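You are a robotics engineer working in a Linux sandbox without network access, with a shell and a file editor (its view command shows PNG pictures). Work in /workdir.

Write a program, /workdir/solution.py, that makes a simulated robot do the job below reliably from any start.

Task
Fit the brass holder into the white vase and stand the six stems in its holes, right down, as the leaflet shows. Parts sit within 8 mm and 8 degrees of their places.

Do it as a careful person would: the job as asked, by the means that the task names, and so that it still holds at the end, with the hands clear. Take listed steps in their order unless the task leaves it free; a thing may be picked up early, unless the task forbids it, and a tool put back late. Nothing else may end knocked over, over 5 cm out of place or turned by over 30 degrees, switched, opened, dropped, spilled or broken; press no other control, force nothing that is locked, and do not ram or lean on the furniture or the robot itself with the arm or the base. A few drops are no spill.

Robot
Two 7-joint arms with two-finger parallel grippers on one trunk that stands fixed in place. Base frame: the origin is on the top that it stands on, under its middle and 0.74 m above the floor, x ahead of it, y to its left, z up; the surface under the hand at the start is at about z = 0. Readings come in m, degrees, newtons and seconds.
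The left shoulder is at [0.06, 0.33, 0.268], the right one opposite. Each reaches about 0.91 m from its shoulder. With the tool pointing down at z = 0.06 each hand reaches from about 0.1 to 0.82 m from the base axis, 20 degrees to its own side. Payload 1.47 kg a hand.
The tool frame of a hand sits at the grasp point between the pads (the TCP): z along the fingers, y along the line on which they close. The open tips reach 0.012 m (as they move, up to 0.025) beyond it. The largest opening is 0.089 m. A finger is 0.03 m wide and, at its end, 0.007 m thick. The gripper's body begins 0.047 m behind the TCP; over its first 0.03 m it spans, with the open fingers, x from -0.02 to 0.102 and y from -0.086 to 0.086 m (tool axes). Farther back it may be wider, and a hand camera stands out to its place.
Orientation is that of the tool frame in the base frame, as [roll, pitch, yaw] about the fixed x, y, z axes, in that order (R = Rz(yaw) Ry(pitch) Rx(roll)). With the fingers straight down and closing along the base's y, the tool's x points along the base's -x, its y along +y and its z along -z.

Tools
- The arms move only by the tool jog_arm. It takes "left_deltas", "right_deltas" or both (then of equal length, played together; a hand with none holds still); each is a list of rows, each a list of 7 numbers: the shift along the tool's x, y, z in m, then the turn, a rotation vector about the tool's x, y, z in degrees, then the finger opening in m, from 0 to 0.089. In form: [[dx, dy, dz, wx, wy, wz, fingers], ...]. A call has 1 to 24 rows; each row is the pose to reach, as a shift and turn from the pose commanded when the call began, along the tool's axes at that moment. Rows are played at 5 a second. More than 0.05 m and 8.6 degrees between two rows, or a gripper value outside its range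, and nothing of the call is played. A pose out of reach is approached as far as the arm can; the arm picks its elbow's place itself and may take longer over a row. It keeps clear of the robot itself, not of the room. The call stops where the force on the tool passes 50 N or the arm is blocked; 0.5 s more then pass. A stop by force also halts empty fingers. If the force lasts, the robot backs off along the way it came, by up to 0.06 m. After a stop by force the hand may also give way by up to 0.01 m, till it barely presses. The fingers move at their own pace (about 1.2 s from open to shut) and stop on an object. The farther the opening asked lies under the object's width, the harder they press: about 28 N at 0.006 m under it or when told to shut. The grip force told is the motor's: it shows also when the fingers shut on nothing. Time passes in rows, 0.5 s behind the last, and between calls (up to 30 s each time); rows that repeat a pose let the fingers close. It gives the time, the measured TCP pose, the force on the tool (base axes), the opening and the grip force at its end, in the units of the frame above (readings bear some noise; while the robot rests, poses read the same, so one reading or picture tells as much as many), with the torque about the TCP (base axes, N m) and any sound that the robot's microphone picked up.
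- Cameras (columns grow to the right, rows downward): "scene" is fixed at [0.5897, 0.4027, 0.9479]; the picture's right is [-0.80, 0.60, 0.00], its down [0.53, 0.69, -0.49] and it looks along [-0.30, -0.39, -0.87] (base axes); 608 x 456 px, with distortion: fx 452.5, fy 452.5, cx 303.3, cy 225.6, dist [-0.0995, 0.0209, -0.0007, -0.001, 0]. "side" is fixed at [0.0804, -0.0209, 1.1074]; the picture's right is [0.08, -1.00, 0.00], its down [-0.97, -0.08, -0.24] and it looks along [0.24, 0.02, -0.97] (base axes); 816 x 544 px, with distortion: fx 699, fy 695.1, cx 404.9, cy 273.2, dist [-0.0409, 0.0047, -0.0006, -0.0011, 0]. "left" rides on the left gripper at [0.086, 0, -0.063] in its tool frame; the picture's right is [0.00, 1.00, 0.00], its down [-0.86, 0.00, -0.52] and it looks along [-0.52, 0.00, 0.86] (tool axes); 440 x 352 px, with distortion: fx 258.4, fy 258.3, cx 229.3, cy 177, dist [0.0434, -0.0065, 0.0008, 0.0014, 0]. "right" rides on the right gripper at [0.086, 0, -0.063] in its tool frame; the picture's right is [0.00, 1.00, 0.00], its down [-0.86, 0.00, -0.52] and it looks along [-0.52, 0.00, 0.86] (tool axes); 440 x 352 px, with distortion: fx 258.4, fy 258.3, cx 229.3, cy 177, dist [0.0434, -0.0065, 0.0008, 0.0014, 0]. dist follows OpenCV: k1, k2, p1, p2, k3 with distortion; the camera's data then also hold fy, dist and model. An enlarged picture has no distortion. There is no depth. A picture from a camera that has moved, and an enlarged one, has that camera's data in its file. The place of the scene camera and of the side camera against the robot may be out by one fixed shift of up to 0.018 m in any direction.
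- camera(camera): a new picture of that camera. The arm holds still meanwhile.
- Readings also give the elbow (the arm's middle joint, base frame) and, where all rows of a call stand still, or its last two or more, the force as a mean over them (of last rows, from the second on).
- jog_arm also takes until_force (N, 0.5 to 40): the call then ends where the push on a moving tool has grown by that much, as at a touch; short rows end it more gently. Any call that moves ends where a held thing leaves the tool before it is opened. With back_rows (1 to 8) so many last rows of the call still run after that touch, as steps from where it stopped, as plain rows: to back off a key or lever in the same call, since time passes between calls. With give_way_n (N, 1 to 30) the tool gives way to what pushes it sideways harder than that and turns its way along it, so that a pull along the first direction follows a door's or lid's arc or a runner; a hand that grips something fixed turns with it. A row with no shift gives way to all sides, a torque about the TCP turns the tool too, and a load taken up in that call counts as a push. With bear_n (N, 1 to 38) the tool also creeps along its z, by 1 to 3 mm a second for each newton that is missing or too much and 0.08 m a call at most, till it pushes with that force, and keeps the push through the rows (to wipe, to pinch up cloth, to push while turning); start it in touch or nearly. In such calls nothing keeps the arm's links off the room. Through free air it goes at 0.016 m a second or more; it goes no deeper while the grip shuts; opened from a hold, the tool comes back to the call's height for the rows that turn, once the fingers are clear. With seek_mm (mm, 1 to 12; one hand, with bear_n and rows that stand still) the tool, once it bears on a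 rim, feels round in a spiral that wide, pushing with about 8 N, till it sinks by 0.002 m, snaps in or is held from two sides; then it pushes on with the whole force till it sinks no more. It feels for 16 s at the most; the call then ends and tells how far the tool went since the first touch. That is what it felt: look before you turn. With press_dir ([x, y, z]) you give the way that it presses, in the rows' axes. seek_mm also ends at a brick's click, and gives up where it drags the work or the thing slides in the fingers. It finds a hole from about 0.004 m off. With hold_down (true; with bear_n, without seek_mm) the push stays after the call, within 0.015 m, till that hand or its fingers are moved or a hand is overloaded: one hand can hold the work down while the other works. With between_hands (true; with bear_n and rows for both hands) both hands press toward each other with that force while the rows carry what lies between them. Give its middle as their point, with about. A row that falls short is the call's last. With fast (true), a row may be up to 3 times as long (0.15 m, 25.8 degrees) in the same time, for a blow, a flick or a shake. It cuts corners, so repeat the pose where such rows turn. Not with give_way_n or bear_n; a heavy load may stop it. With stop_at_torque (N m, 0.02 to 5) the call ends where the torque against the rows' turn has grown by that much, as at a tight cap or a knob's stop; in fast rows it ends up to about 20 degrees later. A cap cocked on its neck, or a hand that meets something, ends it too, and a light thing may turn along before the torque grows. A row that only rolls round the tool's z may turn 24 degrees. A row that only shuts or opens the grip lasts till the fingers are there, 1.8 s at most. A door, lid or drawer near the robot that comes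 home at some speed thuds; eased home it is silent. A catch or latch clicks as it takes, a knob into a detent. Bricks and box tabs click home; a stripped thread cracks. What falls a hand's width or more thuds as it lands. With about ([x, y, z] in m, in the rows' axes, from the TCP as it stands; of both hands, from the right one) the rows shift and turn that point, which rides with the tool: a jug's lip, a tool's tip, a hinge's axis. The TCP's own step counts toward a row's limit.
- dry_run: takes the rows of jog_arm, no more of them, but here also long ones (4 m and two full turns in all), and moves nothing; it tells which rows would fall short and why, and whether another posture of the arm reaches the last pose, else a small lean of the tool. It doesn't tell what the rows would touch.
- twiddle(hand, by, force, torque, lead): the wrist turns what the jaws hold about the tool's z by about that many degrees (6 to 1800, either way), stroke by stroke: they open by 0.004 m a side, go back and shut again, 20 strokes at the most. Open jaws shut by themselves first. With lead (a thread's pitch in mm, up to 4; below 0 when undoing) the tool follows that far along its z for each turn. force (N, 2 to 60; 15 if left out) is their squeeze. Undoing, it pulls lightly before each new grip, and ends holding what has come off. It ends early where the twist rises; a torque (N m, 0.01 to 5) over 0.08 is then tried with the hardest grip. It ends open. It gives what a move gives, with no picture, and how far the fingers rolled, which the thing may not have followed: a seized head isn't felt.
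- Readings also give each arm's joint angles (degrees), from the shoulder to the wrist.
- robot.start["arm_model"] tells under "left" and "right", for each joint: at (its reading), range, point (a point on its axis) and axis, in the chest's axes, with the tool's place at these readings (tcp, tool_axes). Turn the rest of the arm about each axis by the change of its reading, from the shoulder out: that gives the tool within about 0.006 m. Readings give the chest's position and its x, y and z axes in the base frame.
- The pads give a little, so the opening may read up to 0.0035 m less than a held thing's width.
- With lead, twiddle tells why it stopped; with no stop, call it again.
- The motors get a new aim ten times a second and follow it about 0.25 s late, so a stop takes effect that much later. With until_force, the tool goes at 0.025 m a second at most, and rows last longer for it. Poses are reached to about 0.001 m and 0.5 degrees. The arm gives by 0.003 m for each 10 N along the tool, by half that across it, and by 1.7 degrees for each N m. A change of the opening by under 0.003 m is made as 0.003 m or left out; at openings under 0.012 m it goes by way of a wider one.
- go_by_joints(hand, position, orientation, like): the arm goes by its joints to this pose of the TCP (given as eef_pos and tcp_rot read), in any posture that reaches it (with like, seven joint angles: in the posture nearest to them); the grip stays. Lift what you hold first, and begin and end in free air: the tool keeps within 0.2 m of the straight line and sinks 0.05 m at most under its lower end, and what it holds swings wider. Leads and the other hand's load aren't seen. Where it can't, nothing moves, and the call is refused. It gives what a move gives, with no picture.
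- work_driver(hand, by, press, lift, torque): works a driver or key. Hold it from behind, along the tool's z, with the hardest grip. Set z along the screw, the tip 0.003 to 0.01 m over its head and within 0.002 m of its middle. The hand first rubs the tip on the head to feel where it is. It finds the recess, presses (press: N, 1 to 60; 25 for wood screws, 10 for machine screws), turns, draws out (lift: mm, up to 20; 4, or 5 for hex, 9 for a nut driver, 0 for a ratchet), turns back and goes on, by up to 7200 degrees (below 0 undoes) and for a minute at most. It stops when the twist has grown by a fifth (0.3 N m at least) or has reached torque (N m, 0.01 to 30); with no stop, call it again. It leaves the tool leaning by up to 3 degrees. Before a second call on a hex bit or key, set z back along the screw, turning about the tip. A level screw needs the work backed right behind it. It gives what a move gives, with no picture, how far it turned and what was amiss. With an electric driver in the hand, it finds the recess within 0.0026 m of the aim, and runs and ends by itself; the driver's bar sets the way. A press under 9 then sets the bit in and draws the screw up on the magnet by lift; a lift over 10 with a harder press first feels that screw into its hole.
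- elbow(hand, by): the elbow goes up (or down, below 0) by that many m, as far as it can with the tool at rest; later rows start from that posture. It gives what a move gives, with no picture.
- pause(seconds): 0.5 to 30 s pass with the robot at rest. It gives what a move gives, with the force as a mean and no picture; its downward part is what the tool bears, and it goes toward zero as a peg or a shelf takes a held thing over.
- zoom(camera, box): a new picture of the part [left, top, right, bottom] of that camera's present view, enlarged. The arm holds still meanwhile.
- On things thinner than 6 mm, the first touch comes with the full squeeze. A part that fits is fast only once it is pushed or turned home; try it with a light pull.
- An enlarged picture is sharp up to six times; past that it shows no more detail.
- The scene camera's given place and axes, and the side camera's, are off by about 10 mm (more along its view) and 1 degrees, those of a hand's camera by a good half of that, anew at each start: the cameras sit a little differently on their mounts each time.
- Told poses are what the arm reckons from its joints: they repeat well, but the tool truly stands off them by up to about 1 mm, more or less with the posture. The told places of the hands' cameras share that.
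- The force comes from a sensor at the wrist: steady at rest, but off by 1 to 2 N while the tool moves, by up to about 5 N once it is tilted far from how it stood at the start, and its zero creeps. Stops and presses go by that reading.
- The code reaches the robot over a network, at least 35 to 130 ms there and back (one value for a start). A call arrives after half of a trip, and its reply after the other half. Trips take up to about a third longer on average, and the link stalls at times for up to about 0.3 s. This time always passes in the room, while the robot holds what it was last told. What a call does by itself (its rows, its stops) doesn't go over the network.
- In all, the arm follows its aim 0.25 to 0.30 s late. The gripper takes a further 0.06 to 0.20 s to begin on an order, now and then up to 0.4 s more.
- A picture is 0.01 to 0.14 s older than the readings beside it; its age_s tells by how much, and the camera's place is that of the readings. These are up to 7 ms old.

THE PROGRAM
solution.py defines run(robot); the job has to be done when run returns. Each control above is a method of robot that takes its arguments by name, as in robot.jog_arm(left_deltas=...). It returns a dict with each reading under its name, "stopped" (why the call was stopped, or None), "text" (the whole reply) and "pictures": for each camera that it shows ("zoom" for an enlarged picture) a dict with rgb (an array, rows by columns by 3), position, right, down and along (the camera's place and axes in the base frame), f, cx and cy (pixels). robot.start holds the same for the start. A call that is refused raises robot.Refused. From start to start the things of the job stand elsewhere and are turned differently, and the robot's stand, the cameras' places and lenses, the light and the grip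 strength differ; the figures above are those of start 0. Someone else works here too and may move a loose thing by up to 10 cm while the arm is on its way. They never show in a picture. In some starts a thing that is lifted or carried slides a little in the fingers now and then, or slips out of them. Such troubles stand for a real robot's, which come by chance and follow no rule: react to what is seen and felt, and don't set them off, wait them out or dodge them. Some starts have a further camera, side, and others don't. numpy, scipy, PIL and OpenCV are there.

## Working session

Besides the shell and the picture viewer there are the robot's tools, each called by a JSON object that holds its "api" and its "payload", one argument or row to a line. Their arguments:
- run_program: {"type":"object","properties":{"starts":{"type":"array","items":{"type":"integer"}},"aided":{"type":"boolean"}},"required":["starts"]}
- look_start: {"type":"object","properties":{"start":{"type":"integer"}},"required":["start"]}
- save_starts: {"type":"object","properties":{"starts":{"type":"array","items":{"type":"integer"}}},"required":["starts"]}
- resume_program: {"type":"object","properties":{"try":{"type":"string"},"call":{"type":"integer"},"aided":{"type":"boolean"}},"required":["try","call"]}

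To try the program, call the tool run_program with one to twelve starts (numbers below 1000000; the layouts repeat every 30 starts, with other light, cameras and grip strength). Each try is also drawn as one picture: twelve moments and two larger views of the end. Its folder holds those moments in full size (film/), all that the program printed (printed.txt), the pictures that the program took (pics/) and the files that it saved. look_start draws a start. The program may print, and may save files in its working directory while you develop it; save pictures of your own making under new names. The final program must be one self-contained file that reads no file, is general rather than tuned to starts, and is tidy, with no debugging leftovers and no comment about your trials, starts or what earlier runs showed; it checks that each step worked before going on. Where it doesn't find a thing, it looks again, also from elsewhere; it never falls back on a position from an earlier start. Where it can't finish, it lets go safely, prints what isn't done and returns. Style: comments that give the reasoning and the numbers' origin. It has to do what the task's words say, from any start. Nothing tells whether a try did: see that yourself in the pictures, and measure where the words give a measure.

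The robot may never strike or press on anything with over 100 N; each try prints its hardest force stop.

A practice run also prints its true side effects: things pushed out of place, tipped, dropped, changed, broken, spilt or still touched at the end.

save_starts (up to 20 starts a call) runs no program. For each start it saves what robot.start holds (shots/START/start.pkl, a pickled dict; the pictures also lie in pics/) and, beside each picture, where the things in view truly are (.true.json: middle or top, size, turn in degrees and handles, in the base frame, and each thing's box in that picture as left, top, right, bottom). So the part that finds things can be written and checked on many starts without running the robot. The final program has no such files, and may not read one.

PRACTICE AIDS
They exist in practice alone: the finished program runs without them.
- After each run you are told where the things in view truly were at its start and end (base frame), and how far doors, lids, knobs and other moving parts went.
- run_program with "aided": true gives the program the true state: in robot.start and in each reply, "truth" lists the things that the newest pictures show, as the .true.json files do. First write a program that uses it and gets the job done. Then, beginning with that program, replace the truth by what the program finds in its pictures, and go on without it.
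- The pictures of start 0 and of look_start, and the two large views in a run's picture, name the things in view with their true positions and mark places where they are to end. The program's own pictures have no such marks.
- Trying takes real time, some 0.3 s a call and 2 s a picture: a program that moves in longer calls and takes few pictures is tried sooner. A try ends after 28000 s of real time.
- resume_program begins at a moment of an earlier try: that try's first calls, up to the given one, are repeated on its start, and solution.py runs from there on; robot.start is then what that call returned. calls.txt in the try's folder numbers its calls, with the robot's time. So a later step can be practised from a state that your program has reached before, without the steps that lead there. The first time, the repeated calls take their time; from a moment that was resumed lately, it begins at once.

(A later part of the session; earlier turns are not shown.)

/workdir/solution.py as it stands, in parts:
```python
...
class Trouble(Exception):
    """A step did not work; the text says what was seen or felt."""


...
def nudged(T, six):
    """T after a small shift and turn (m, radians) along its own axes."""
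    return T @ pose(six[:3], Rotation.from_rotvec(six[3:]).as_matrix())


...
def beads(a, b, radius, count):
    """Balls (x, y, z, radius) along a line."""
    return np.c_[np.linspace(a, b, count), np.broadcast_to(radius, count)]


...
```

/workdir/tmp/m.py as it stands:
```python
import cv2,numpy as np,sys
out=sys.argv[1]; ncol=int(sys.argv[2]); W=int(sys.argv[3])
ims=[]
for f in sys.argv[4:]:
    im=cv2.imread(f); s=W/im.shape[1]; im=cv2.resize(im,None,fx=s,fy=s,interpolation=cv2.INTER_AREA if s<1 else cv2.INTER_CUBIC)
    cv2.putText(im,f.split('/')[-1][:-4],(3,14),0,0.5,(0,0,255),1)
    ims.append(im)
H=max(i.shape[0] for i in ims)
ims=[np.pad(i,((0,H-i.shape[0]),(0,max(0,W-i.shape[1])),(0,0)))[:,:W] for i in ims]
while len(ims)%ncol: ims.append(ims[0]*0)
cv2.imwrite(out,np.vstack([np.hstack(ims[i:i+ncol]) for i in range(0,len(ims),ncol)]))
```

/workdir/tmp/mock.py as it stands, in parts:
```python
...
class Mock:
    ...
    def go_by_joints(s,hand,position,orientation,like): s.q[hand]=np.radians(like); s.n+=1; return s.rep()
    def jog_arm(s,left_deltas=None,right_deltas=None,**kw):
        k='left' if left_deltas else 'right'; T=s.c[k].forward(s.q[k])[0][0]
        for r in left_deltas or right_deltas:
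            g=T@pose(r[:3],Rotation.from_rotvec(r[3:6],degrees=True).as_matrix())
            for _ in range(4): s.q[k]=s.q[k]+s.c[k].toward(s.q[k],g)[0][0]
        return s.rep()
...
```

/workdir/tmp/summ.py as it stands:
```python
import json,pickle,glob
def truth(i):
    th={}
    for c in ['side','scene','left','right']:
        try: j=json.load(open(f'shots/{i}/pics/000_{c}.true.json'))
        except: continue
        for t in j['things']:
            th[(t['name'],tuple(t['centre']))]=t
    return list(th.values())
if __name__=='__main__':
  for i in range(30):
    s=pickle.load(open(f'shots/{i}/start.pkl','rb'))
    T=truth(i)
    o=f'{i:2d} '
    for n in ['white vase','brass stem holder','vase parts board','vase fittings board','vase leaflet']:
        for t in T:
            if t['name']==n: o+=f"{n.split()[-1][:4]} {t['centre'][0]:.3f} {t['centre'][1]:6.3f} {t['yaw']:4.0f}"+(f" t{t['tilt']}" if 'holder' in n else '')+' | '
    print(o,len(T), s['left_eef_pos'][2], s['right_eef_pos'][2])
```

```bash
cd /workdir && ls runs/008_start1 runs/008_start1/pics | head -120; cat src/base.py; cat runs/008_start1/pics/$(ls runs/008_start1/pics | grep json | head -1)
```

```text
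runs/008_start1:
calls.txt
film
film.png
pics
printed.txt
solution.py

runs/008_start1/pics:
000_left.json
000_left.png
000_right.json
000_right.png
000_scene.json
000_scene.png
000_side.json
000_side.png
014_scene.json
014_scene.png
019_right.json
019_right.png
021_right.json
021_right.png
023_right.json
023_right.png
025_right.json
025_right.png
026_scene.json
026_scene.png
028_right.json
028_right.png
031_right.json
031_right.png
032_zoom.json
032_zoom.png
034_right.json
034_right.png
046_left.json
046_left.png
048_left.json
048_left.png
050_left.json
050_left.png
052_left.json
052_left.png
053_scene.json
053_scene.png
057_left.json
057_left.png
059_left.json
059_left.png
060_zoom.json
060_zoom.png
063_left.json
063_left.png
070_left.json
070_left.png
072_left.json
072_left.png
075_left.json
075_left.png
077_left.json
077_left.png
078_scene.json
078_scene.png
084_left.json
084_left.png
086_left.json
086_left.png
087_zoom.json
087_zoom.png
090_left.json
090_left.png
097_left.json
097_left.png
099_left.json
099_left.png
101_left.json
101_left.png
103_left.json
103_left.png
104_scene.json
104_scene.png
107_left.json
107_left.png
109_left.json
109_left.png
110_zoom.json
110_zoom.png
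113_left.json
113_left.png
122_right.json
122_right.png
124_right.json
124_right.png
126_right.json
126_right.png
129_right.json
129_right.png
130_scene.json
130_scene.png
import numpy as np, cv2, pickle
from scipy.spatial.transform import Rotation as Rot
np.set_printoptions(suppress=True,linewidth=200)
def unit(v):
    v=np.asarray(v,float); return v/np.linalg.norm(v)
def frame(z,x):
    z=unit(z); y=unit(np.cross(z,x)); return np.column_stack([np.cross(y,z),y,z])
def down(yaw=0,tilt=0):
    return Rot.from_euler('z',yaw,degrees=True).as_matrix()@np.diag([-1.,1,-1])@Rot.from_euler('y',tilt,degrees=True).as_matrix()
class Arm:
    def __init__(s,robot,side):
        s.robot=robot; s.side=side; s.take(robot.start); s.cp=s.p.copy(); s.cR=s.R.copy(); s.grip=0.089
    def take(s,r):
        s.r=r; k=s.side
        s.p=np.array(r[k+'_eef_pos']); s.R=Rot.from_euler('xyz',r[k+'_tcp_rot'],degrees=True).as_matrix(); s.q=np.array(r[k+'_joint angles'])
        s.f=np.array(r[k+'_contact_force']); s.m=np.array(r[k+'_moment']); s.op=r[k+'_opening']
    def sync(s): s.cp=s.p.copy(); s.cR=s.R.copy()
    def go(s,p=None,R=None,grip=None,step=0.04,turn=8,hold=0,**kw):
        p=s.cp if p is None else np.array(p,float); R=s.cR if R is None else R
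        if grip is not None: s.grip=grip
        p0,R0=s.cp,s.cR; w=Rot.from_matrix(R0.T@R).as_rotvec()
        n=max(1,int(np.ceil(max(np.linalg.norm(p-p0)/step,np.degrees(np.linalg.norm(w))/turn))))
        W=[(p0+(p-p0)*i/n,R0@Rot.from_rotvec(w*i/n).as_matrix()) for i in range(1,n+1)]; W+=[W[-1]]*hold
        while W:
            c,W=W[:24],W[24:]
            rows=[[*map(float,s.cR.T@(a-s.cp)),*map(float,Rot.from_matrix(s.cR.T@b).as_rotvec(degrees=True)),s.grip] for a,b in c]
            r=s.robot.jog_arm(**{s.side+'_deltas':rows},**kw); s.take(r); s.cp,s.cR=c[-1]
            if r['stopped']: print('STOP',r['stopped']); s.sync(); break
        print(s.side,'t',r['t'],'p',s.p,'err',np.round((s.p-p)*1000,1),np.round(np.degrees(np.linalg.norm(Rot.from_matrix(R.T@s.R).as_rotvec())),2),'q',s.q,'f',s.f,'m',s.m,'op',s.op)
        return r
RC=Rot.from_matrix(np.array([[0,1,0],[-0.856,0,-0.517],[-0.517,0,0.856]]).T).as_matrix()
def campose(cam,target,dn):
    along=unit(np.array(target)-cam); rt=unit(np.cross(dn,along)); dn=np.cross(along,rt)
    Rt=np.column_stack([rt,dn,along])@RC.T
    return np.array(cam)-Rt@[0.086,0,-0.063],Rt
def proj(p,P):
    R=np.array([p['right'],p['down'],p['along']]); c=R@(np.array(P)-p['position']); return p['cx']+p['f']*c[0]/c[2],p['cy']+p['f']*c[1]/c[2]
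def zoomat(robot,cam,p,P,z):
    u,v=proj(p,P); h,w=p['rgb'].shape[:2]; a,b=w/z/2,h/z/2
    u=min(max(u,a),w-a); v=min(max(v,b),h-b)
    return robot.zoom(camera=cam,box=[round(u-a),round(v-b),round(u+a),round(v+b)])
{"position": [0.2757, 0.1523, 0.3809], "right": [0.0001, 1.0, 0.0006], "down": [0.8558, -0.0004, 0.5173], "along": [0.5173, 0.0004, -0.8558], "f": 258.4, "cx": 229.3, "cy": 177.0, "fy": 258.3, "dist": [0.0434, -0.0065, 0.0008, 0.0014, 0], "model": "radial", "age_s": 0.039}
```

View /workdir/start0/pics/000_scene.png

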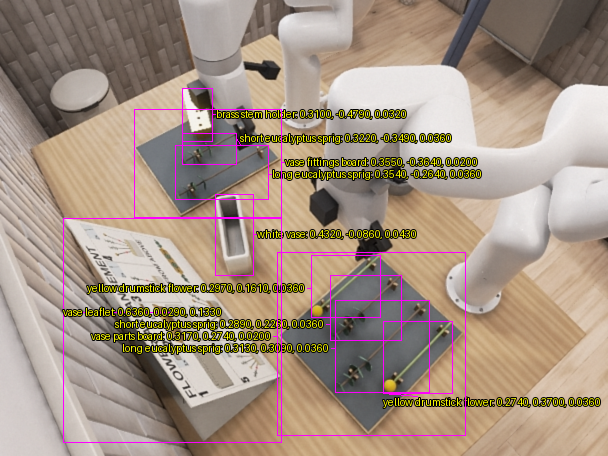

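```bash
cd /workdir && P=runs/008_start1/pics; python tmp/m.py tmp/m1.png 3 440 $P/019_right.png $P/021_right.png $P/023_right.png $P/025_right.png $P/028_right.png $P/031_right.png $P/032_zoom.png $P/034_right.png $P/046_left.png; python tmp/m.py tmp/m2.png 3 440 $P/070_left.png $P/072_left.png $P/075_left.png $P/077_left.png $P/084_left.png $P/086_left.png $P/087_zoom.png $P/090_left.png $P/110_zoom.png
```

```text
(no output)
```

View /workdir/tmp/m1.png

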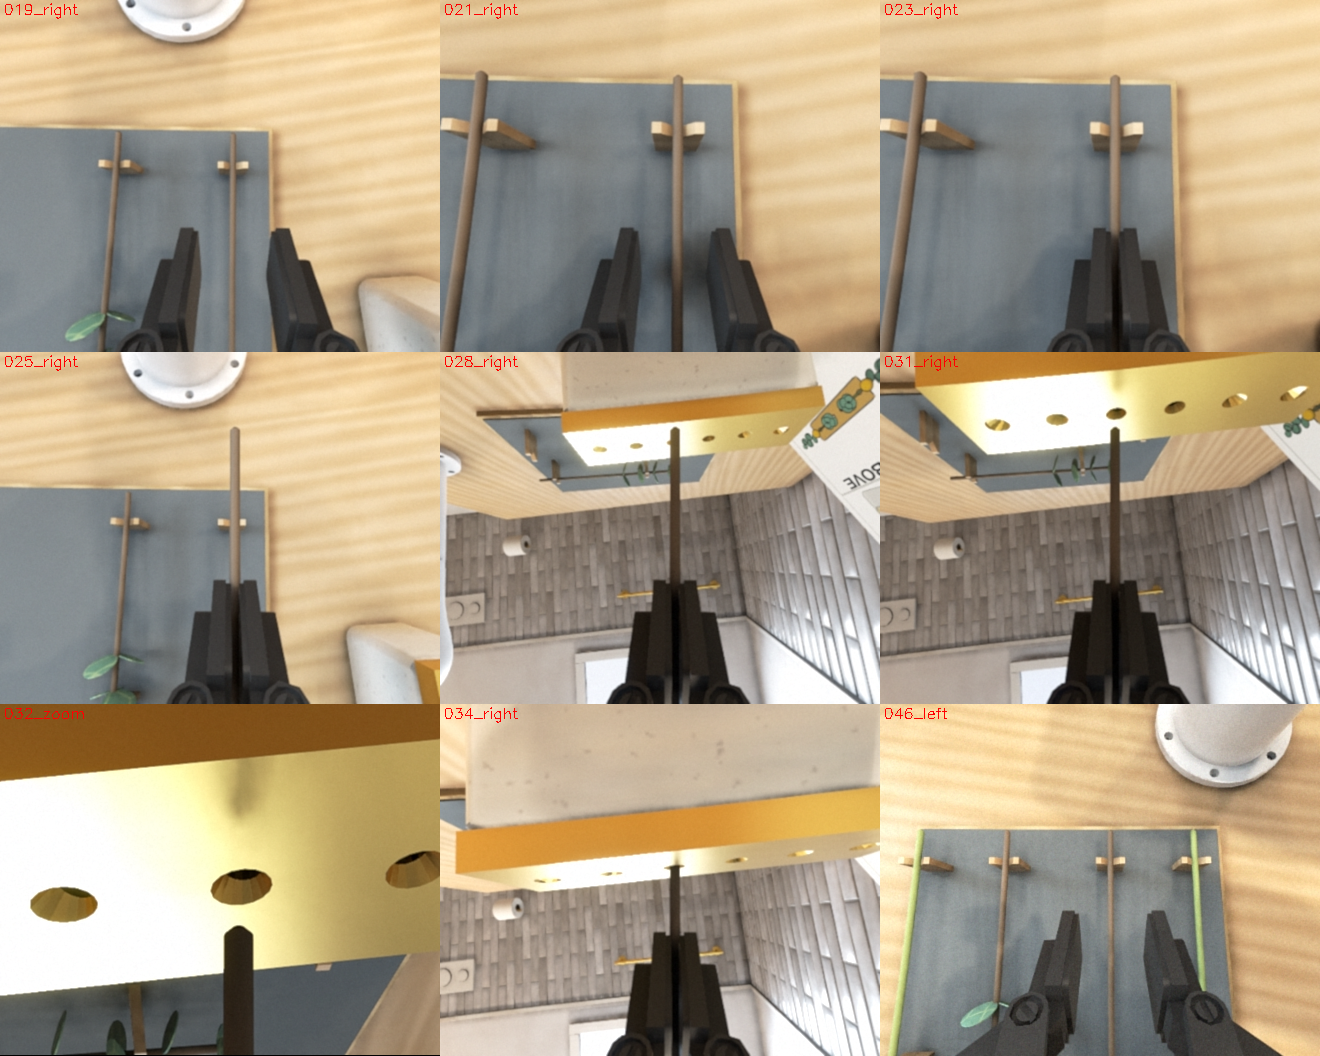

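View /workdir/tmp/m2.png

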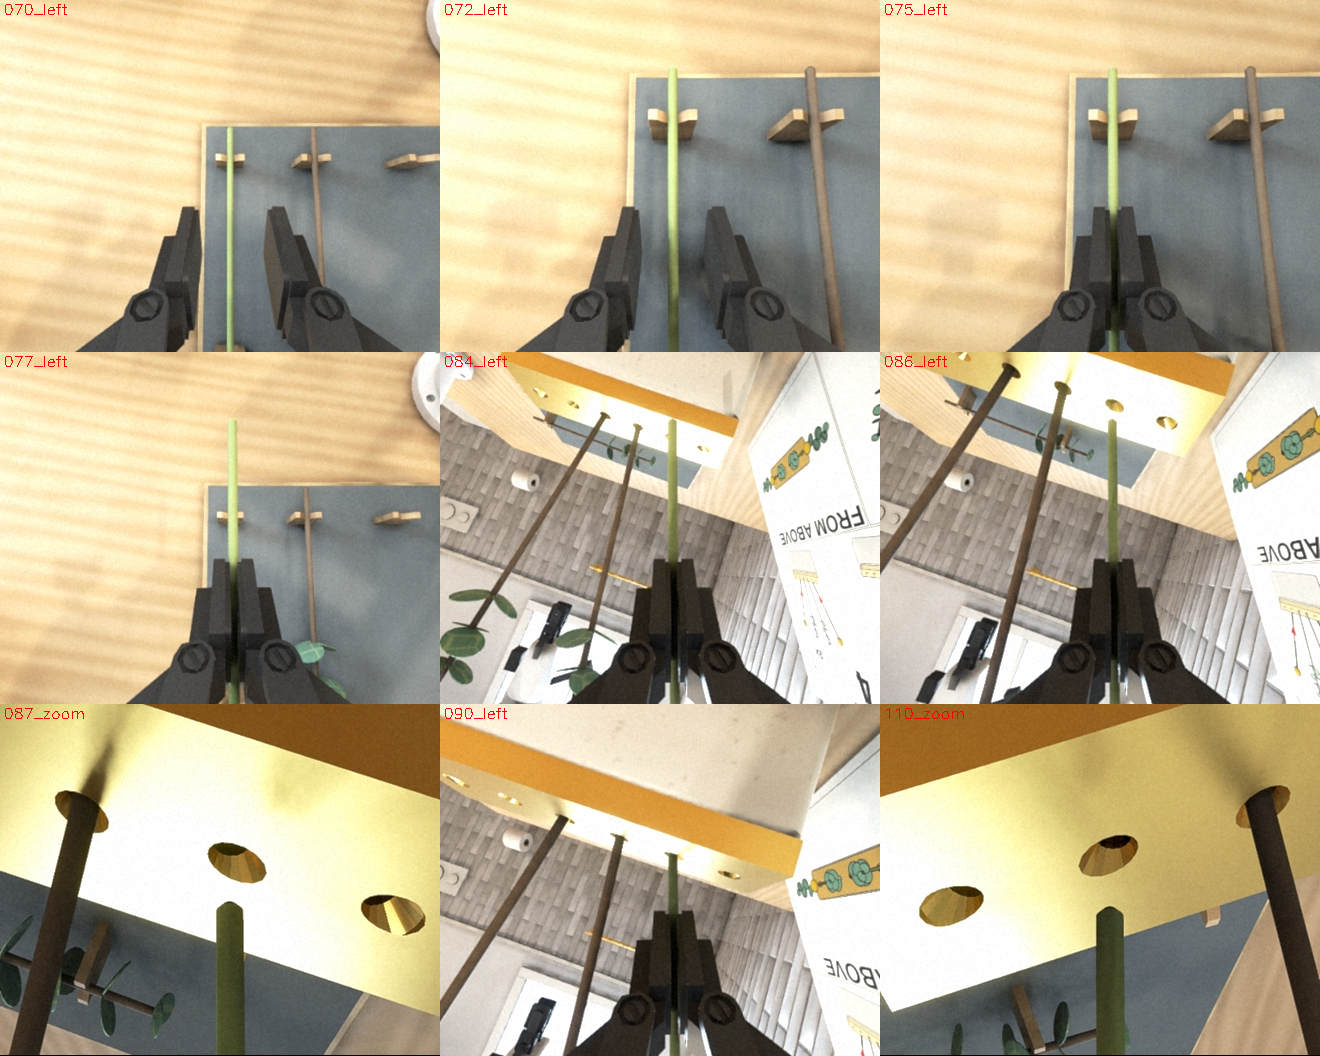

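```bash
cd /workdir && ls runs/007_start0/pics/*.png runs/006_start0/pics/*.png runs/005_start3/pics/*.png | xargs -n1 basename | tr '\n' ' '; P=runs/007_start0/pics; python tmp/m.py tmp/m1.png 4 330 $(ls $P/*.png | grep -v 000_ | head -16)
```

```text
000_left.png 000_right.png 000_scene.png 000_side.png 003_zoom.png 006_zoom.png 007_left.png 009_zoom.png 012_zoom.png 013_left.png 015_zoom.png 016_left.png 019_right.png 021_right.png 022_zoom.png 023_zoom.png 024_zoom.png 000_left.png 000_right.png 000_scene.png 000_side.png 005_right.png 007_right.png 011_right.png 012_zoom.png 016_right.png 018_right.png 019_zoom.png 023_scene.png 028_right.png 029_zoom.png 031_right.png 032_zoom.png 034_right.png 035_zoom.png 037_right.png 038_zoom.png 041_right.png 042_zoom.png 044_right.png 045_zoom.png 000_left.png 000_right.png 000_scene.png 000_side.png 003_right.png 004_zoom.png 005_zoom.png 006_zoom.png 009_right.png 010_zoom.png 011_zoom.png 025_left.png 026_zoom.png 027_zoom.png 028_zoom.png 030_left.png 031_zoom.png 034_left.png 035_zoom.png 
```

View /workdir/tmp/m1.png

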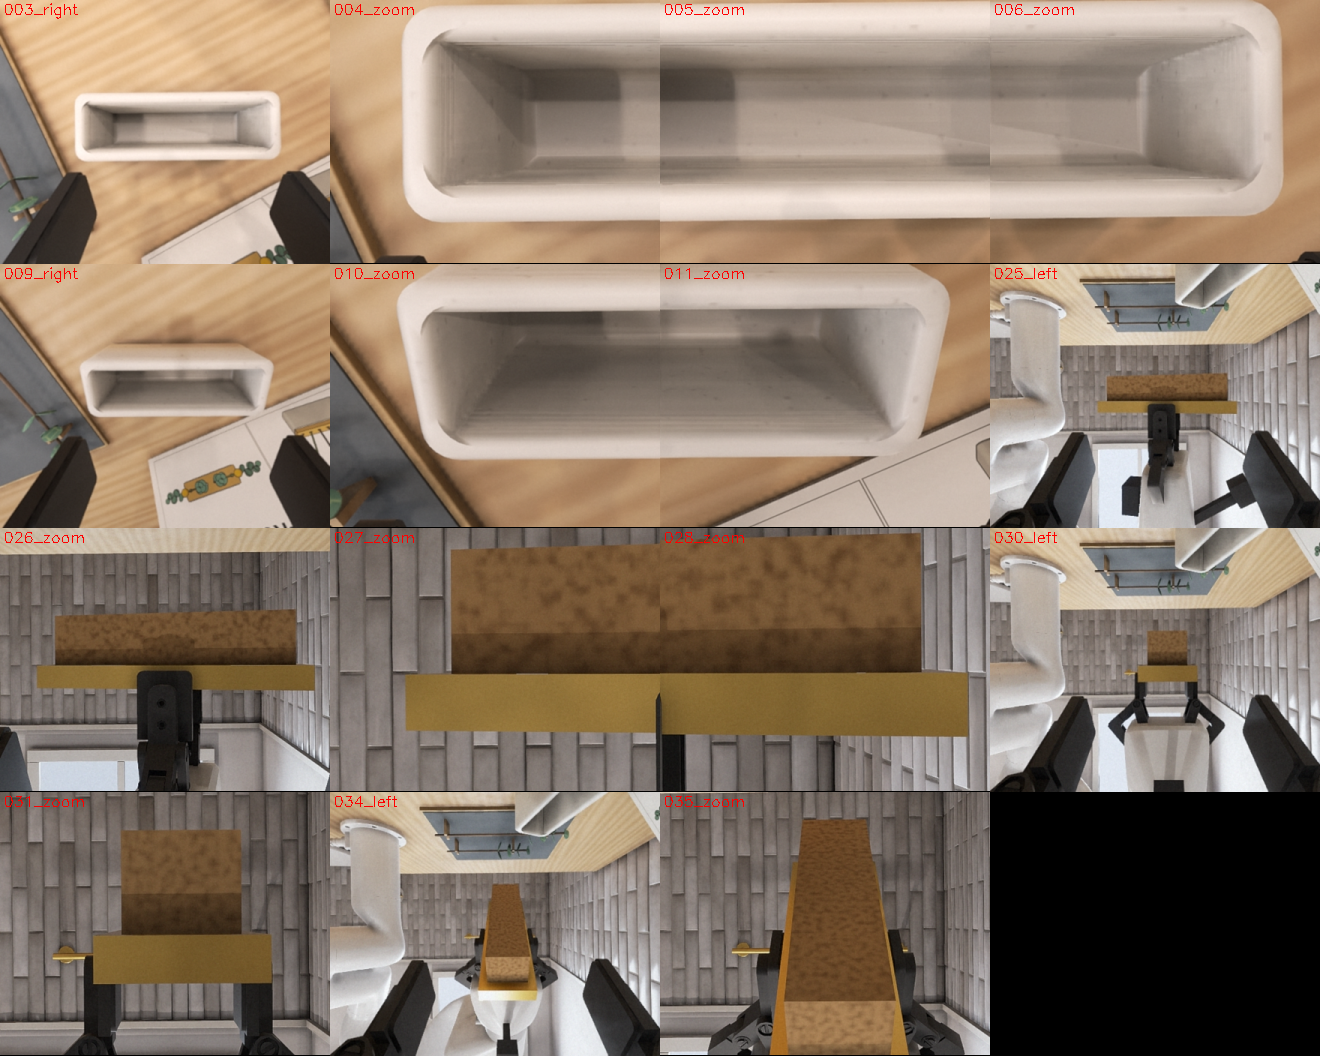

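```bash
cd /workdir && df -h . | tail -1 && cat > src/a_head.py <<'EOF'
import itertools

import cv2
import numpy as np
from scipy import ndimage
from scipy.optimize import least_squares
from scipy.sparse.csgraph import dijkstra
from scipy.spatial.transform import Rotation

UP = np.array([0.0, 0.0, 1.0])
OPEN = 0.089


class Trouble(Exception):
    """A step did not work; the text says what was seen or felt."""


# ---------------------------------------------------------------- geometry

def unit(v):
    v = np.asarray(v, float)
    return v / np.linalg.norm(v, axis=-1, keepdims=True)


def turn(axis, degrees):
    return Rotation.from_rotvec(unit(axis) * degrees, degrees=True).as_matrix()


def heading(degrees):
    return np.array([np.cos(np.radians(degrees)), np.sin(np.radians(degrees)), 0.0])


def pose(position=(0, 0, 0), axes=np.eye(3)):
    T = np.eye(4)
    T[:3, :3], T[:3, 3] = axes, position
    return T


def frame(origin, z, x):
    """The pose with this z axis whose x axis comes nearest to `x`."""
    z = unit(z)
    y = unit(np.cross(z, x))
    return pose(origin, np.column_stack([np.cross(y, z), y, z]))


def spun(axis, degrees):
    return pose(axes=turn(axis, degrees))


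def apply(T, points):
    return np.asarray(points, float) @ T[:3, :3].T + T[:3, 3]


def inverse(T):
    return pose(-T[:3, :3].T @ T[:3, 3], T[:3, :3].T)


def shifted(T, by):
    return pose(T[:3, 3] + by, T[:3, :3])


def nudged(T, six):
    """T after a small shift and turn (m, radians) along its own axes."""
    return T @ pose(six[:3], Rotation.from_rotvec(six[3:]).as_matrix())


def distance(A, B):
    return np.linalg.norm(A[:3, 3] - B[:3, 3])


def angle_between(A, B):
    return np.degrees(Rotation.from_matrix(A[:3, :3].T @ B[:3, :3]).magnitude())


def between(A, B, share):
    w = Rotation.from_matrix(A[:3, :3].T @ B[:3, :3]).as_rotvec()
    return pose(A[:3, 3] + share * (B[:3, 3] - A[:3, 3]),
                A[:3, :3] @ Rotation.from_rotvec(share * w).as_matrix())


def beads(a, b, radius, count):
    """Balls (x, y, z, radius) along a line."""
    return np.c_[np.linspace(a, b, count), np.broadcast_to(radius, count)]


def carried(T, balls):
    """Balls after one pose, or after each of many."""
    centres = balls[:, :3] @ np.swapaxes(T[..., :3, :3], -1, -2) + T[..., None, :3, 3]
    return np.concatenate([centres, np.broadcast_to(balls[:, 3:], centres.shape[:-1] + (1,))], -1)


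EOF
cat > src/b_motion.py <<'EOF'
# ------------------------------------------------------------------ motion

# The gripper's body and its camera as balls in the tool frame, from the data sheet and side views of it.
BODY = np.array([(0, 0.026, -0.074, 0.034), (0, -0.026, -0.074, 0.034), (0, 0.016, -0.115, 0.04),
                 (0, -0.016, -0.115, 0.04), (0, 0, -0.16, 0.05), (-0.038, 0, -0.103, 0.027),
                 (0.09, 0, -0.077, 0.025), (0.058, 0, -0.105, 0.018)])
NOTHING = np.zeros((0, 4))
# Joint angles (alike for both arms): the hand down in front of the shoulder, and turned aside to wait.
READY = np.radians([20, -20, 0, 115, 0, 80, -160])
ASIDE = np.radians([-45, -25, 0, 120, 0, 85, -120])


def finger_balls(opening):
    half = opening / 2
    one = [(x, half + 0.005, z, 0.009) for x in (-0.008, 0.008) for z in (0.015, -0.004)]
    one += [(0, half + 0.011, -0.025, 0.016), (0, 0.038 + 0.75 * half, -0.045, 0.016)]
    return np.r_[one, np.array(one) * (1, -1, 1, 1)]


def gaps(a, b):
    """The least gap between two sets of balls, for each posture."""
    p, q = a[..., :3], b[..., :3]
    square = (p * p).sum(-1)[..., :, None] + (q * q).sum(-1)[..., None, :] - 2 * p @ np.swapaxes(q, -1, -2)
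    return (np.sqrt(np.abs(square)) - a[..., :, None, 3] - b[..., None, :, 3]).min((-1, -2))


class Chain:
    """One arm's joints (radians), for many postures at once."""

    def __init__(self, start, side):
        model = start["arm_model"][side]
        chest = pose(start["chest position"], np.array(start["chest axes"]).T)
        self.at = np.radians(model["at"])
        self.low, self.high = np.radians(model["range"]).T
        self.points = apply(chest, model["point"])
        self.axes = unit(np.array(model["axis"]) @ chest[:3, :3].T)
        self.cross = np.cross(np.eye(3), self.axes[:, None, :])
        self.tool = chest @ pose(model["tcp"], Rotation.from_matrix(np.array(model["tool_axes"]).T).as_matrix())

    def forward(self, q):
        """Tool poses, and a point and the direction of every joint's axis."""
        q = np.atleast_2d(q)
        T = np.tile(np.eye(4), (len(q), 1, 1))
        points, axes = [], []
        for point, axis, K, a in zip(self.points, self.axes, self.cross, (q - self.at).T):
            points.append(T[:, :3, :3] @ point + T[:, :3, 3])
            axes.append(T[:, :3, :3] @ axis)
            step = np.tile(np.eye(4), (len(q), 1, 1))
            step[:, :3, :3] += np.sin(a)[:, None, None] * K + (1 - np.cos(a))[:, None, None] * (K @ K)
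            step[:, :3, 3] = point - step[:, :3, :3] @ point
            T = T @ step
        return T @ self.tool, np.stack(points, 1), np.stack(axes, 1)

    def toward(self, q, goals, damping=1e-6):
        """The least joint motion toward a pose each (as the robot jogs), the errors and the Jacobians."""
        T, points, axes = self.forward(q)
        J = np.concatenate([np.cross(axes, T[:, None, :3, 3] - points), 0.3 * axes], 2).transpose(0, 2, 1)
        twist = Rotation.from_matrix(goals[..., :3, :3] @ T[:, :3, :3].transpose(0, 2, 1)).as_rotvec()
        error = np.c_[goals[..., :3, 3] - T[:, :3, 3], 0.3 * twist]
        Jt = J.transpose(0, 2, 1)
        return (Jt @ np.linalg.solve(J @ Jt + damping * np.eye(6), error[..., None]))[..., 0], error, J

    def solve(self, q, goals):
        """Leads each seed to its pose; tells also which of them got there."""
        for i in range(36):
            q = np.clip(q, self.low + 0.12, self.high - 0.12)
            step, error, _ = self.toward(q, goals, 1e-3 if i < 28 else 1e-5)
            q = q + step / np.maximum(1, np.abs(step).max(1, keepdims=True) / 0.5)
        return q, np.linalg.norm(error, axis=1) < 3e-4

    def links(self, q):
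        """Tool poses, and balls that hold the upper arm (3), the forearm (5) and the wrist (3)."""
        T, points, axes = self.forward(q)
        wrist, z = points[:, 4], T[:, :3, 2]
        back = axes[:, 4] * np.sign(np.sum(axes[:, 4] * (points[:, 3] - wrist), 1, keepdims=True))
        centres = ([points[:, 1], (points[:, 1] + points[:, 2]) / 2, points[:, 3]]
                   + [wrist + back * d for d in (0.29, 0.22, 0.155, 0.10, 0.05)]
                   + [wrist, T[:, :3, 3] - 0.255 * z, T[:, :3, 3] - 0.205 * z])
        radii = [0.115, 0.105, 0.115, 0.09, 0.07, 0.07, 0.08, 0.085, 0.09, 0.06, 0.052]
        return T, np.concatenate([np.stack(centres, 1), np.broadcast_to(radii, (len(T), 11))[..., None]], 2)


class Room:
    """What the arms keep off: the table, the leaflet, and named things as boxes or as balls."""

    def __init__(self):
        self.leaflet = None
        self.boxes = {}
        # The camera mast and the arms' columns, from the start pictures.
        self.things = {"stand": np.r_[beads((0, 0, 0.1), (-0.14, 0, 0.8), 0.04, 12),
                                      beads((0.05, 0, 0.07), (-0.05, 0, 0.07), 0.06, 3),
                                      beads((0.06, 0.33, 0.04), (0.06, 0.33, 0.16), 0.075, 3),
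                                      beads((0.06, -0.33, 0.04), (0.06, -0.33, 0.16), 0.075, 3)]}

    def gap(self, balls, floor, skip=()):
        gap = np.minimum((balls[..., 2] - balls[..., 3]).min(-1) - floor,
                         gaps(balls, np.concatenate([b for name, b in self.things.items() if name not in skip])))
        for name, (T, size) in self.boxes.items():
            if name not in skip:
                out = np.abs(apply(inverse(T), balls[..., :3])) - np.array(size) / 2
                gap = np.minimum(gap, (np.linalg.norm(np.maximum(out, 0), axis=-1) - balls[..., 3]).min(-1))
        if self.leaflet is not None:
            x, _, z = np.moveaxis(apply(inverse(self.leaflet), balls[..., :3]), -1, 0)
            # From its front edge the leaflet leans back by 30 degrees, 0.265 m high; a wall stands behind it.
            sheet = np.maximum(-0.866 * x + 0.5 * z, z - 0.265)
            gap = np.minimum(gap, (np.minimum(sheet, 0.2 - x) - balls[..., 3]).min(-1))
        return gap


class Arm:
    def __init__(self, robot, side, room):
        self.robot, self.side, self.room = robot, side, room
        self.chain = Chain(robot.start, side)
        self.rng = np.random.default_rng(0)
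        self.other = None
        self.grip, self.load = OPEN, NOTHING
        self.read(robot.start)
        self.aim = self.tool

    def read(self, reply):
        get = lambda name: np.array(reply[f"{self.side}_{name}"], float)
        self.tool = pose(get("eef_pos"), Rotation.from_euler("xyz", get("tcp_rot"), degrees=True).as_matrix())
        self.joints = np.radians(get("joint angles"))
        self.force, self.moment, self.opening = get("contact_force"), get("moment"), float(get("opening"))

    def tips(self):
        """The fingers and what they hold, as balls in the tool frame."""
        return np.r_[finger_balls(self.grip), self.load]

    def balls(self, q=None):
        T, links = self.chain.links(self.joints if q is None else q)
        return np.r_[links[0], carried(T[0], np.r_[BODY, self.tips()])]

    def gap(self, q, close=None, tips=None, other=None):
        """The least gap to the room and the robot for each posture.

        On their way all parts stay over the stems' rests (0.055 m). At their work the fingers
        may be next to the table and to the things named in `close`."""
        T, links = self.chain.links(q)
        body, tips = carried(T, BODY), carried(T, self.tips() if tips is None else tips)
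        hand = np.concatenate([body, tips], 1)
        room = (self.room.gap(hand, 0.055) if close is None else
                np.minimum(self.room.gap(body, 0.015), self.room.gap(tips, -1, close)))
        # The links' balls are wide enough to overlap by 0.02 m where an arm is only folded.
        return np.minimum.reduce([room, self.room.gap(links[:, 2:], 0.055),
                                  gaps(np.concatenate([links, hand], 1), self.other.balls(other)),
                                  gaps(hand, links[:, :7]) + 0.02, gaps(links[:, 7:], links[:, :2]) + 0.02])

    def postures(self, ways, seeds=40, near=None, **setting):
        """Postures from which the arm can jog through a way (a list of poses): (cost, way, posture), best first."""
        chain, near = self.chain, self.joints if near is None else near
        way = np.repeat(np.arange(len(ways)), seeds)
        q = np.where(np.arange(len(way))[:, None] % 2, near, READY) + self.rng.normal(0, 1, (len(way), 7)) * (
            np.arange(len(way))[:, None] % seeds // 2 * (2.4 / seeds))
        q, reached = chain.solve(q, np.array(ways)[way, 0])
        first = q = q[reached]
        way = way[reached]
        worst = np.full((len(q), 3), 9.0)
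        for k in range(len(ways[0])):
            legs = [(w[max(k - 1, 0)], w[k]) for w in ways]
            steps = 1 + int(max(max(distance(a, b) / 0.03, angle_between(a, b) / 8) for a, b in legs))
            for i in range(steps):
                if not len(q):
                    return []
                goals = np.array([between(a, b, (i + 1) / steps) for a, b in legs])[way]
                for _ in range(2):
                    step, _, J = chain.toward(q, goals)
                    q = q + np.clip(step, -0.5, 0.5)
                # The slack to a joint's end, the ease of motion (it is nil in a singular posture) and the gap.
                worst = np.minimum(worst, np.c_[np.minimum(q - chain.low, chain.high - q).min(1),
                                                np.linalg.svd(J, compute_uv=False)[:, -1], self.gap(q, **setting)])
                good = (worst > (0.08, 0.025, 0.003)).all(1)
                first, q, way, worst = first[good], q[good], way[good], worst[good]
        if not len(q):
            return []
        cost = (np.linalg.norm((first - near) * [1, 1, 0.8, 0.8, 0.5, 0.5, 0.3], axis=1) + 0.6 * np.abs(first[:, 2])
                + np.maximum(0, (0.35, 0.08, 0.04) - worst) @ (8, 60, 80)
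                + 15 * np.maximum(0, 0.35 - chain.forward(first)[1][:, 3, 2]))
        return [(cost[i], way[i], first[i]) for i in np.argsort(cost)]

    def route(self, goal, direct=True):
        """The postures of a free path in joint space, or None: the shortest through a random roadmap."""
        count = 400
        spread = self.rng.choice([0.2, 0.4, 0.8], (count, 1))
        via = self.joints + self.rng.uniform(-0.1, 1.1, (count, 1)) * (goal - self.joints)
        via = np.clip(via + spread * self.rng.normal(0, 1, (count, 7)), self.chain.low + 0.2, self.chain.high - 0.2)
        nodes = np.r_[[self.joints, goal], via[self.gap(via) > 0.05][:90]]
        room = self.gap(nodes)
        length = np.linalg.norm(nodes[:, None] - nodes, axis=2) + 0.5
        if not direct:
            length[0, 1] = length[1, 0] = np.inf
        free = set()

        def is_free(a, b):
            """A leg has to keep 0.035 m; next to an end, as much as that end has will do."""
            reach = np.abs(nodes[b] - nodes[a]).max()
            s = np.linspace(0, 1, 3 + int(reach / 0.06))
            wanted = np.minimum(0.035, np.minimum(room[a] + 0.05 * reach * s, room[b] + 0.05 * reach * (1 - s)) - 0.004)
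            return (self.gap(nodes[a] + s[:, None] * (nodes[b] - nodes[a])) >= wanted).all()

        for _ in range(250):
            total, before = dijkstra(length, indices=0, return_predecessors=True)
            if not np.isfinite(total[1]):
                break
            path = [1]
            while path[0] != 0:
                path.insert(0, before[path[0]])
            for a, b in zip(path, path[1:]):
                if (a, b) not in free and not is_free(a, b):
                    length[a, b] = length[b, a] = np.inf
                    break
                free.add((a, b))
            else:
                return nodes[path[1:]]
        return None

    def swing(self, q, goal=None, splits=2):
        """Go to a posture by the joints, in pieces short enough to stay on the planned line; tells if it got there."""
        middle = (self.joints + q) / 2
        T, _, _ = self.chain.forward(np.linspace(self.joints, q, 21))
        line = np.linspace(T[0, :3, 3], T[-1, :3, 3], 21)
        if (np.abs(q - self.joints).max() > 2.0 or np.linalg.norm(T[:, :3, 3] - line, axis=1).max() > 0.1
                or T[:, 2, 3].min() < min(line[0, 2], line[-1, 2]) - 0.03):
            return self.swing(middle, None, splits) and self.swing(q, goal, splits)
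        end = T[-1] if goal is None else goal
        try:
            reply = self.robot.go_by_joints(
                hand=self.side, position=end[:3, 3].tolist(), like=np.degrees(q).tolist(),
                orientation=Rotation.from_matrix(end[:3, :3]).as_euler("xyz", degrees=True).tolist())
        except self.robot.Refused as why:
            log(self.side, "REFUSED", np.degrees(self.joints).round(), np.degrees(q).round(), why)  # DEV
            return splits > 0 and self.swing(middle, None, splits - 1) and self.swing(q, goal, splits - 1)
        self.read(reply)
        log(self.side, "swing t", reply["t"], np.degrees(q).round(), "dq", np.degrees(self.joints - q).round(), reply["stopped"])  # DEV
        arrived = distance(self.tool, end) < 0.004 and angle_between(self.tool, end) < 2
        self.aim = end if arrived else self.tool
        return arrived and np.abs(self.joints - q).max() < 0.5

    def follow(self, q, goal=None):
        """Go to a posture on a free path, and on another where the robot turns one down; tells if it got there."""
        for attempt in range(3):
            path = self.route(q, direct=attempt == 0)
            if path is None:
                return False
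            if all(self.swing(via) for via in path[:-1]) and self.swing(q, goal):
                return True
        return False

    def travel(self, ways, extra=None, **setting):
        """Go to the start of the best of several ways; tells which that was. `extra` adds to each way's cost."""
        for seeds in (40, 160):
            found = self.postures(ways, seeds, **setting)
            if extra is not None:
                found.sort(key=lambda f: f[0] + extra[f[1]])
            tried = []
            for cost, way, q in found:
                if len(tried) < 6 and all(np.abs(q - p).max() > 0.4 for p in tried):
                    tried.append(q)
                    log(self.side, "travel choice", way, "cost", round(cost, 2), "of", len(found))  # DEV
                    if self.follow(q, ways[way][0]):
                        return way
        raise Trouble(f"the {self.side} arm has no free way")

    def park(self):
        """Stand with the hand up and turned away, out of the other arm's way."""
        q = np.r_[ASIDE[:6], np.clip(self.joints[6], -3.5, 2.0)]
        if np.abs(q - self.joints).max() > 0.2 and not self.follow(q):
            raise Trouble(f"the {self.side} arm has no free way back")

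    def jog(self, goal=None, grip=None, step=0.03, rest=0, **options):
        """Move the tool along a straight line; tells why the move was stopped, or None."""
        goal = self.aim if goal is None else goal
        self.grip = self.grip if grip is None else grip
        count = 1 + int(max(distance(self.aim, goal) / step, angle_between(self.aim, goal) / 7))
        way = [between(self.aim, goal, (i + 1) / count) for i in range(count)] + [goal] * rest
        for i in range(0, len(way), 24):
            steps = [inverse(self.aim) @ T for T in way[i:i + 24]]
            rows = [[*S[:3, 3].tolist(), *Rotation.from_matrix(S[:3, :3]).as_rotvec(degrees=True).tolist(), self.grip]
                    for S in steps]
            reply = self.robot.jog_arm(**{f"{self.side}_deltas": rows}, **options)
            self.read(reply)
            self.aim = way[i:i + 24][-1]
            short = distance(self.tool, self.aim) > 0.003 or angle_between(self.tool, self.aim) > 1.5
            log(self.side, "jog t", reply["t"], self.tool[:3, 3].round(4), "err", ((self.tool[:3, 3] - goal[:3, 3]) * 1000).round(1), "f", self.force, "m", self.moment, "op", self.opening, reply["stopped"])  # DEV
            if reply["stopped"] or short or "bear_n" in options:
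                self.aim = self.tool
                return reply["stopped"] or ("it fell short" if short else None)
        return None


EOF
cat > src/dev.py <<'EOF'
import pickle as _pickle
np.set_printoptions(suppress=True, linewidth=200)
def log(*a): print(*a)
class Recorder:
    """Development only: keeps every reply (without its pixels) with the number of the call."""
    def __init__(s, robot):
        s.robot, s.start, s.Refused, s.n, s.calls, s.tag = robot, robot.start, robot.Refused, 0, [], None
        s.keep('start', {}, robot.start)
    def keep(s, name, kw, r):
        r = dict(r)
        r['pictures'] = {k: {a: b for a, b in p.items() if a != 'rgb'} for k, p in r.get('pictures', {}).items()}
        s.calls.append(dict(n=s.n, name=name, kw=kw, reply=r, tag=s.tag))
    def save(s):
        _pickle.dump(s.calls, open('record.pkl', 'wb'))
    def __getattr__(s, name):
        def call(**kw):
            s.n += 1
            r = getattr(s.robot, name)(**kw)
            s.keep(name, kw, r)
            return r
        return call
EOF
cat runs/008_start1/calls.txt | head -30; grep -n "short eucal" runs/008_start1/printed.txt | head -2; python - <<'EOF'
import sys; sys.path.insert(0,'tmp')
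from summ import truth
for t in truth(2): print(t)
EOF
```

```text
/dev/vda        252G  1.6G   80G   2% /
1 2.9 s go_by_joints
2 5.9 s go_by_joints
3 7.5 s jog_arm
4 9.7 s jog_arm
5 11.4 s jog_arm
6 13.6 s go_by_joints
7 14.9 s jog_arm
8 34.1 s jog_arm
9 36.4 s jog_arm
10 37.6 s jog_arm
11 37.7 s camera
12 39.4 s jog_arm
13 42.1 s go_by_joints
14 44.6 s go_by_joints
15 44.7 s camera
16 46.1 s jog_arm
17 46.2 s camera
18 47.7 s jog_arm
19 47.8 s camera
20 49.2 s jog_arm
21 49.3 s camera
22 49.4 s camera
23 54.2 s go_by_joints
24 54.3 s camera
25 55.7 s jog_arm
26 55.8 s camera
27 55.9 s zoom
28 59.4 s jog_arm
29 59.5 s camera
30 60.7 s jog_arm
{'name': 'white vase', 'centre': [0.425, -0.174, 0.043], 'size': [0.168, 0.056, 0.085], 'yaw': 172.0, 'tilt': 0, 'foot_top_z': [0.0, 0.085], 'box': [269, 28, 351, 160]}
{'name': 'brass stem holder', 'centre': [0.305, -0.555, 0.031], 'size': [0.166, 0.052, 0.046], 'yaw': 130.0, 'tilt': 8, 'foot_top_z': [-0.002, 0.065], 'box': [-4, -9, 54, 63]}
{'name': 'yellow drumstick flower', 'centre': [0.288, 0.278, 0.036], 'size': [0.024, 0.024, 0.205], 'yaw': -80.0, 'tilt': 90, 'foot_top_z': [0.024, 0.048]}
{'name': 'long eucalyptus sprig', 'centre': [0.331, 0.22, 0.036], 'size': [0.037, 0.037, 0.269], 'yaw': -80.0, 'tilt': 90, 'foot_top_z': [0.018, 0.055]}
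{'name': 'short eucalyptus sprig', 'centre': [0.313, 0.135, 0.036], 'size': [0.037, 0.037, 0.204], 'yaw': -80.0, 'tilt': 90, 'foot_top_z': [0.017, 0.055]}
{'name': 'yellow drumstick flower', 'centre': [0.325, 0.071, 0.036], 'size': [0.024, 0.024, 0.205], 'yaw': -80.0, 'tilt': 90, 'foot_top_z': [0.024, 0.048]}
{'name': 'long eucalyptus sprig', 'centre': [0.347, -0.314, 0.036], 'size': [0.037, 0.037, 0.269], 'yaw': -91.0, 'tilt': 90, 'foot_top_z': [0.018, 0.055], 'box': [193, -5, 220, 135]}
{'name': 'short eucalyptus sprig', 'centre': [0.313, -0.398, 0.036], 'size': [0.037, 0.037, 0.204], 'yaw': -91.0, 'tilt': 90, 'foot_top_z': [0.018, 0.055], 'box': [126, -6, 160, 92]}
{'name': 'vase parts board', 'centre': [0.337, 0.185, 0.02], 'size': [0.27, 0.3, 0.04], 'yaw': -80.0, 'tilt': 0, 'foot_top_z': [0.0, 0.04], 'box': [434, 24, 464, 138]}
{'name': 'vase leaflet', 'centre': [0.645, -0.139, 0.133], 'size': [0.42, 0.193, 0.265], 'yaw': -90.0, 'tilt': 0, 'foot_top_z': [0.0, 0.265], 'box': [178, 159, 465, 360]}
{'name': 'vase fittings board', 'centre': [0.345, -0.414, 0.02], 'size': [0.27, 0.3, 0.04], 'yaw': -91.0, 'tilt': 0, 'foot_top_z': [0.0, 0.04], 'box': [38, -8, 232, 135]}
```

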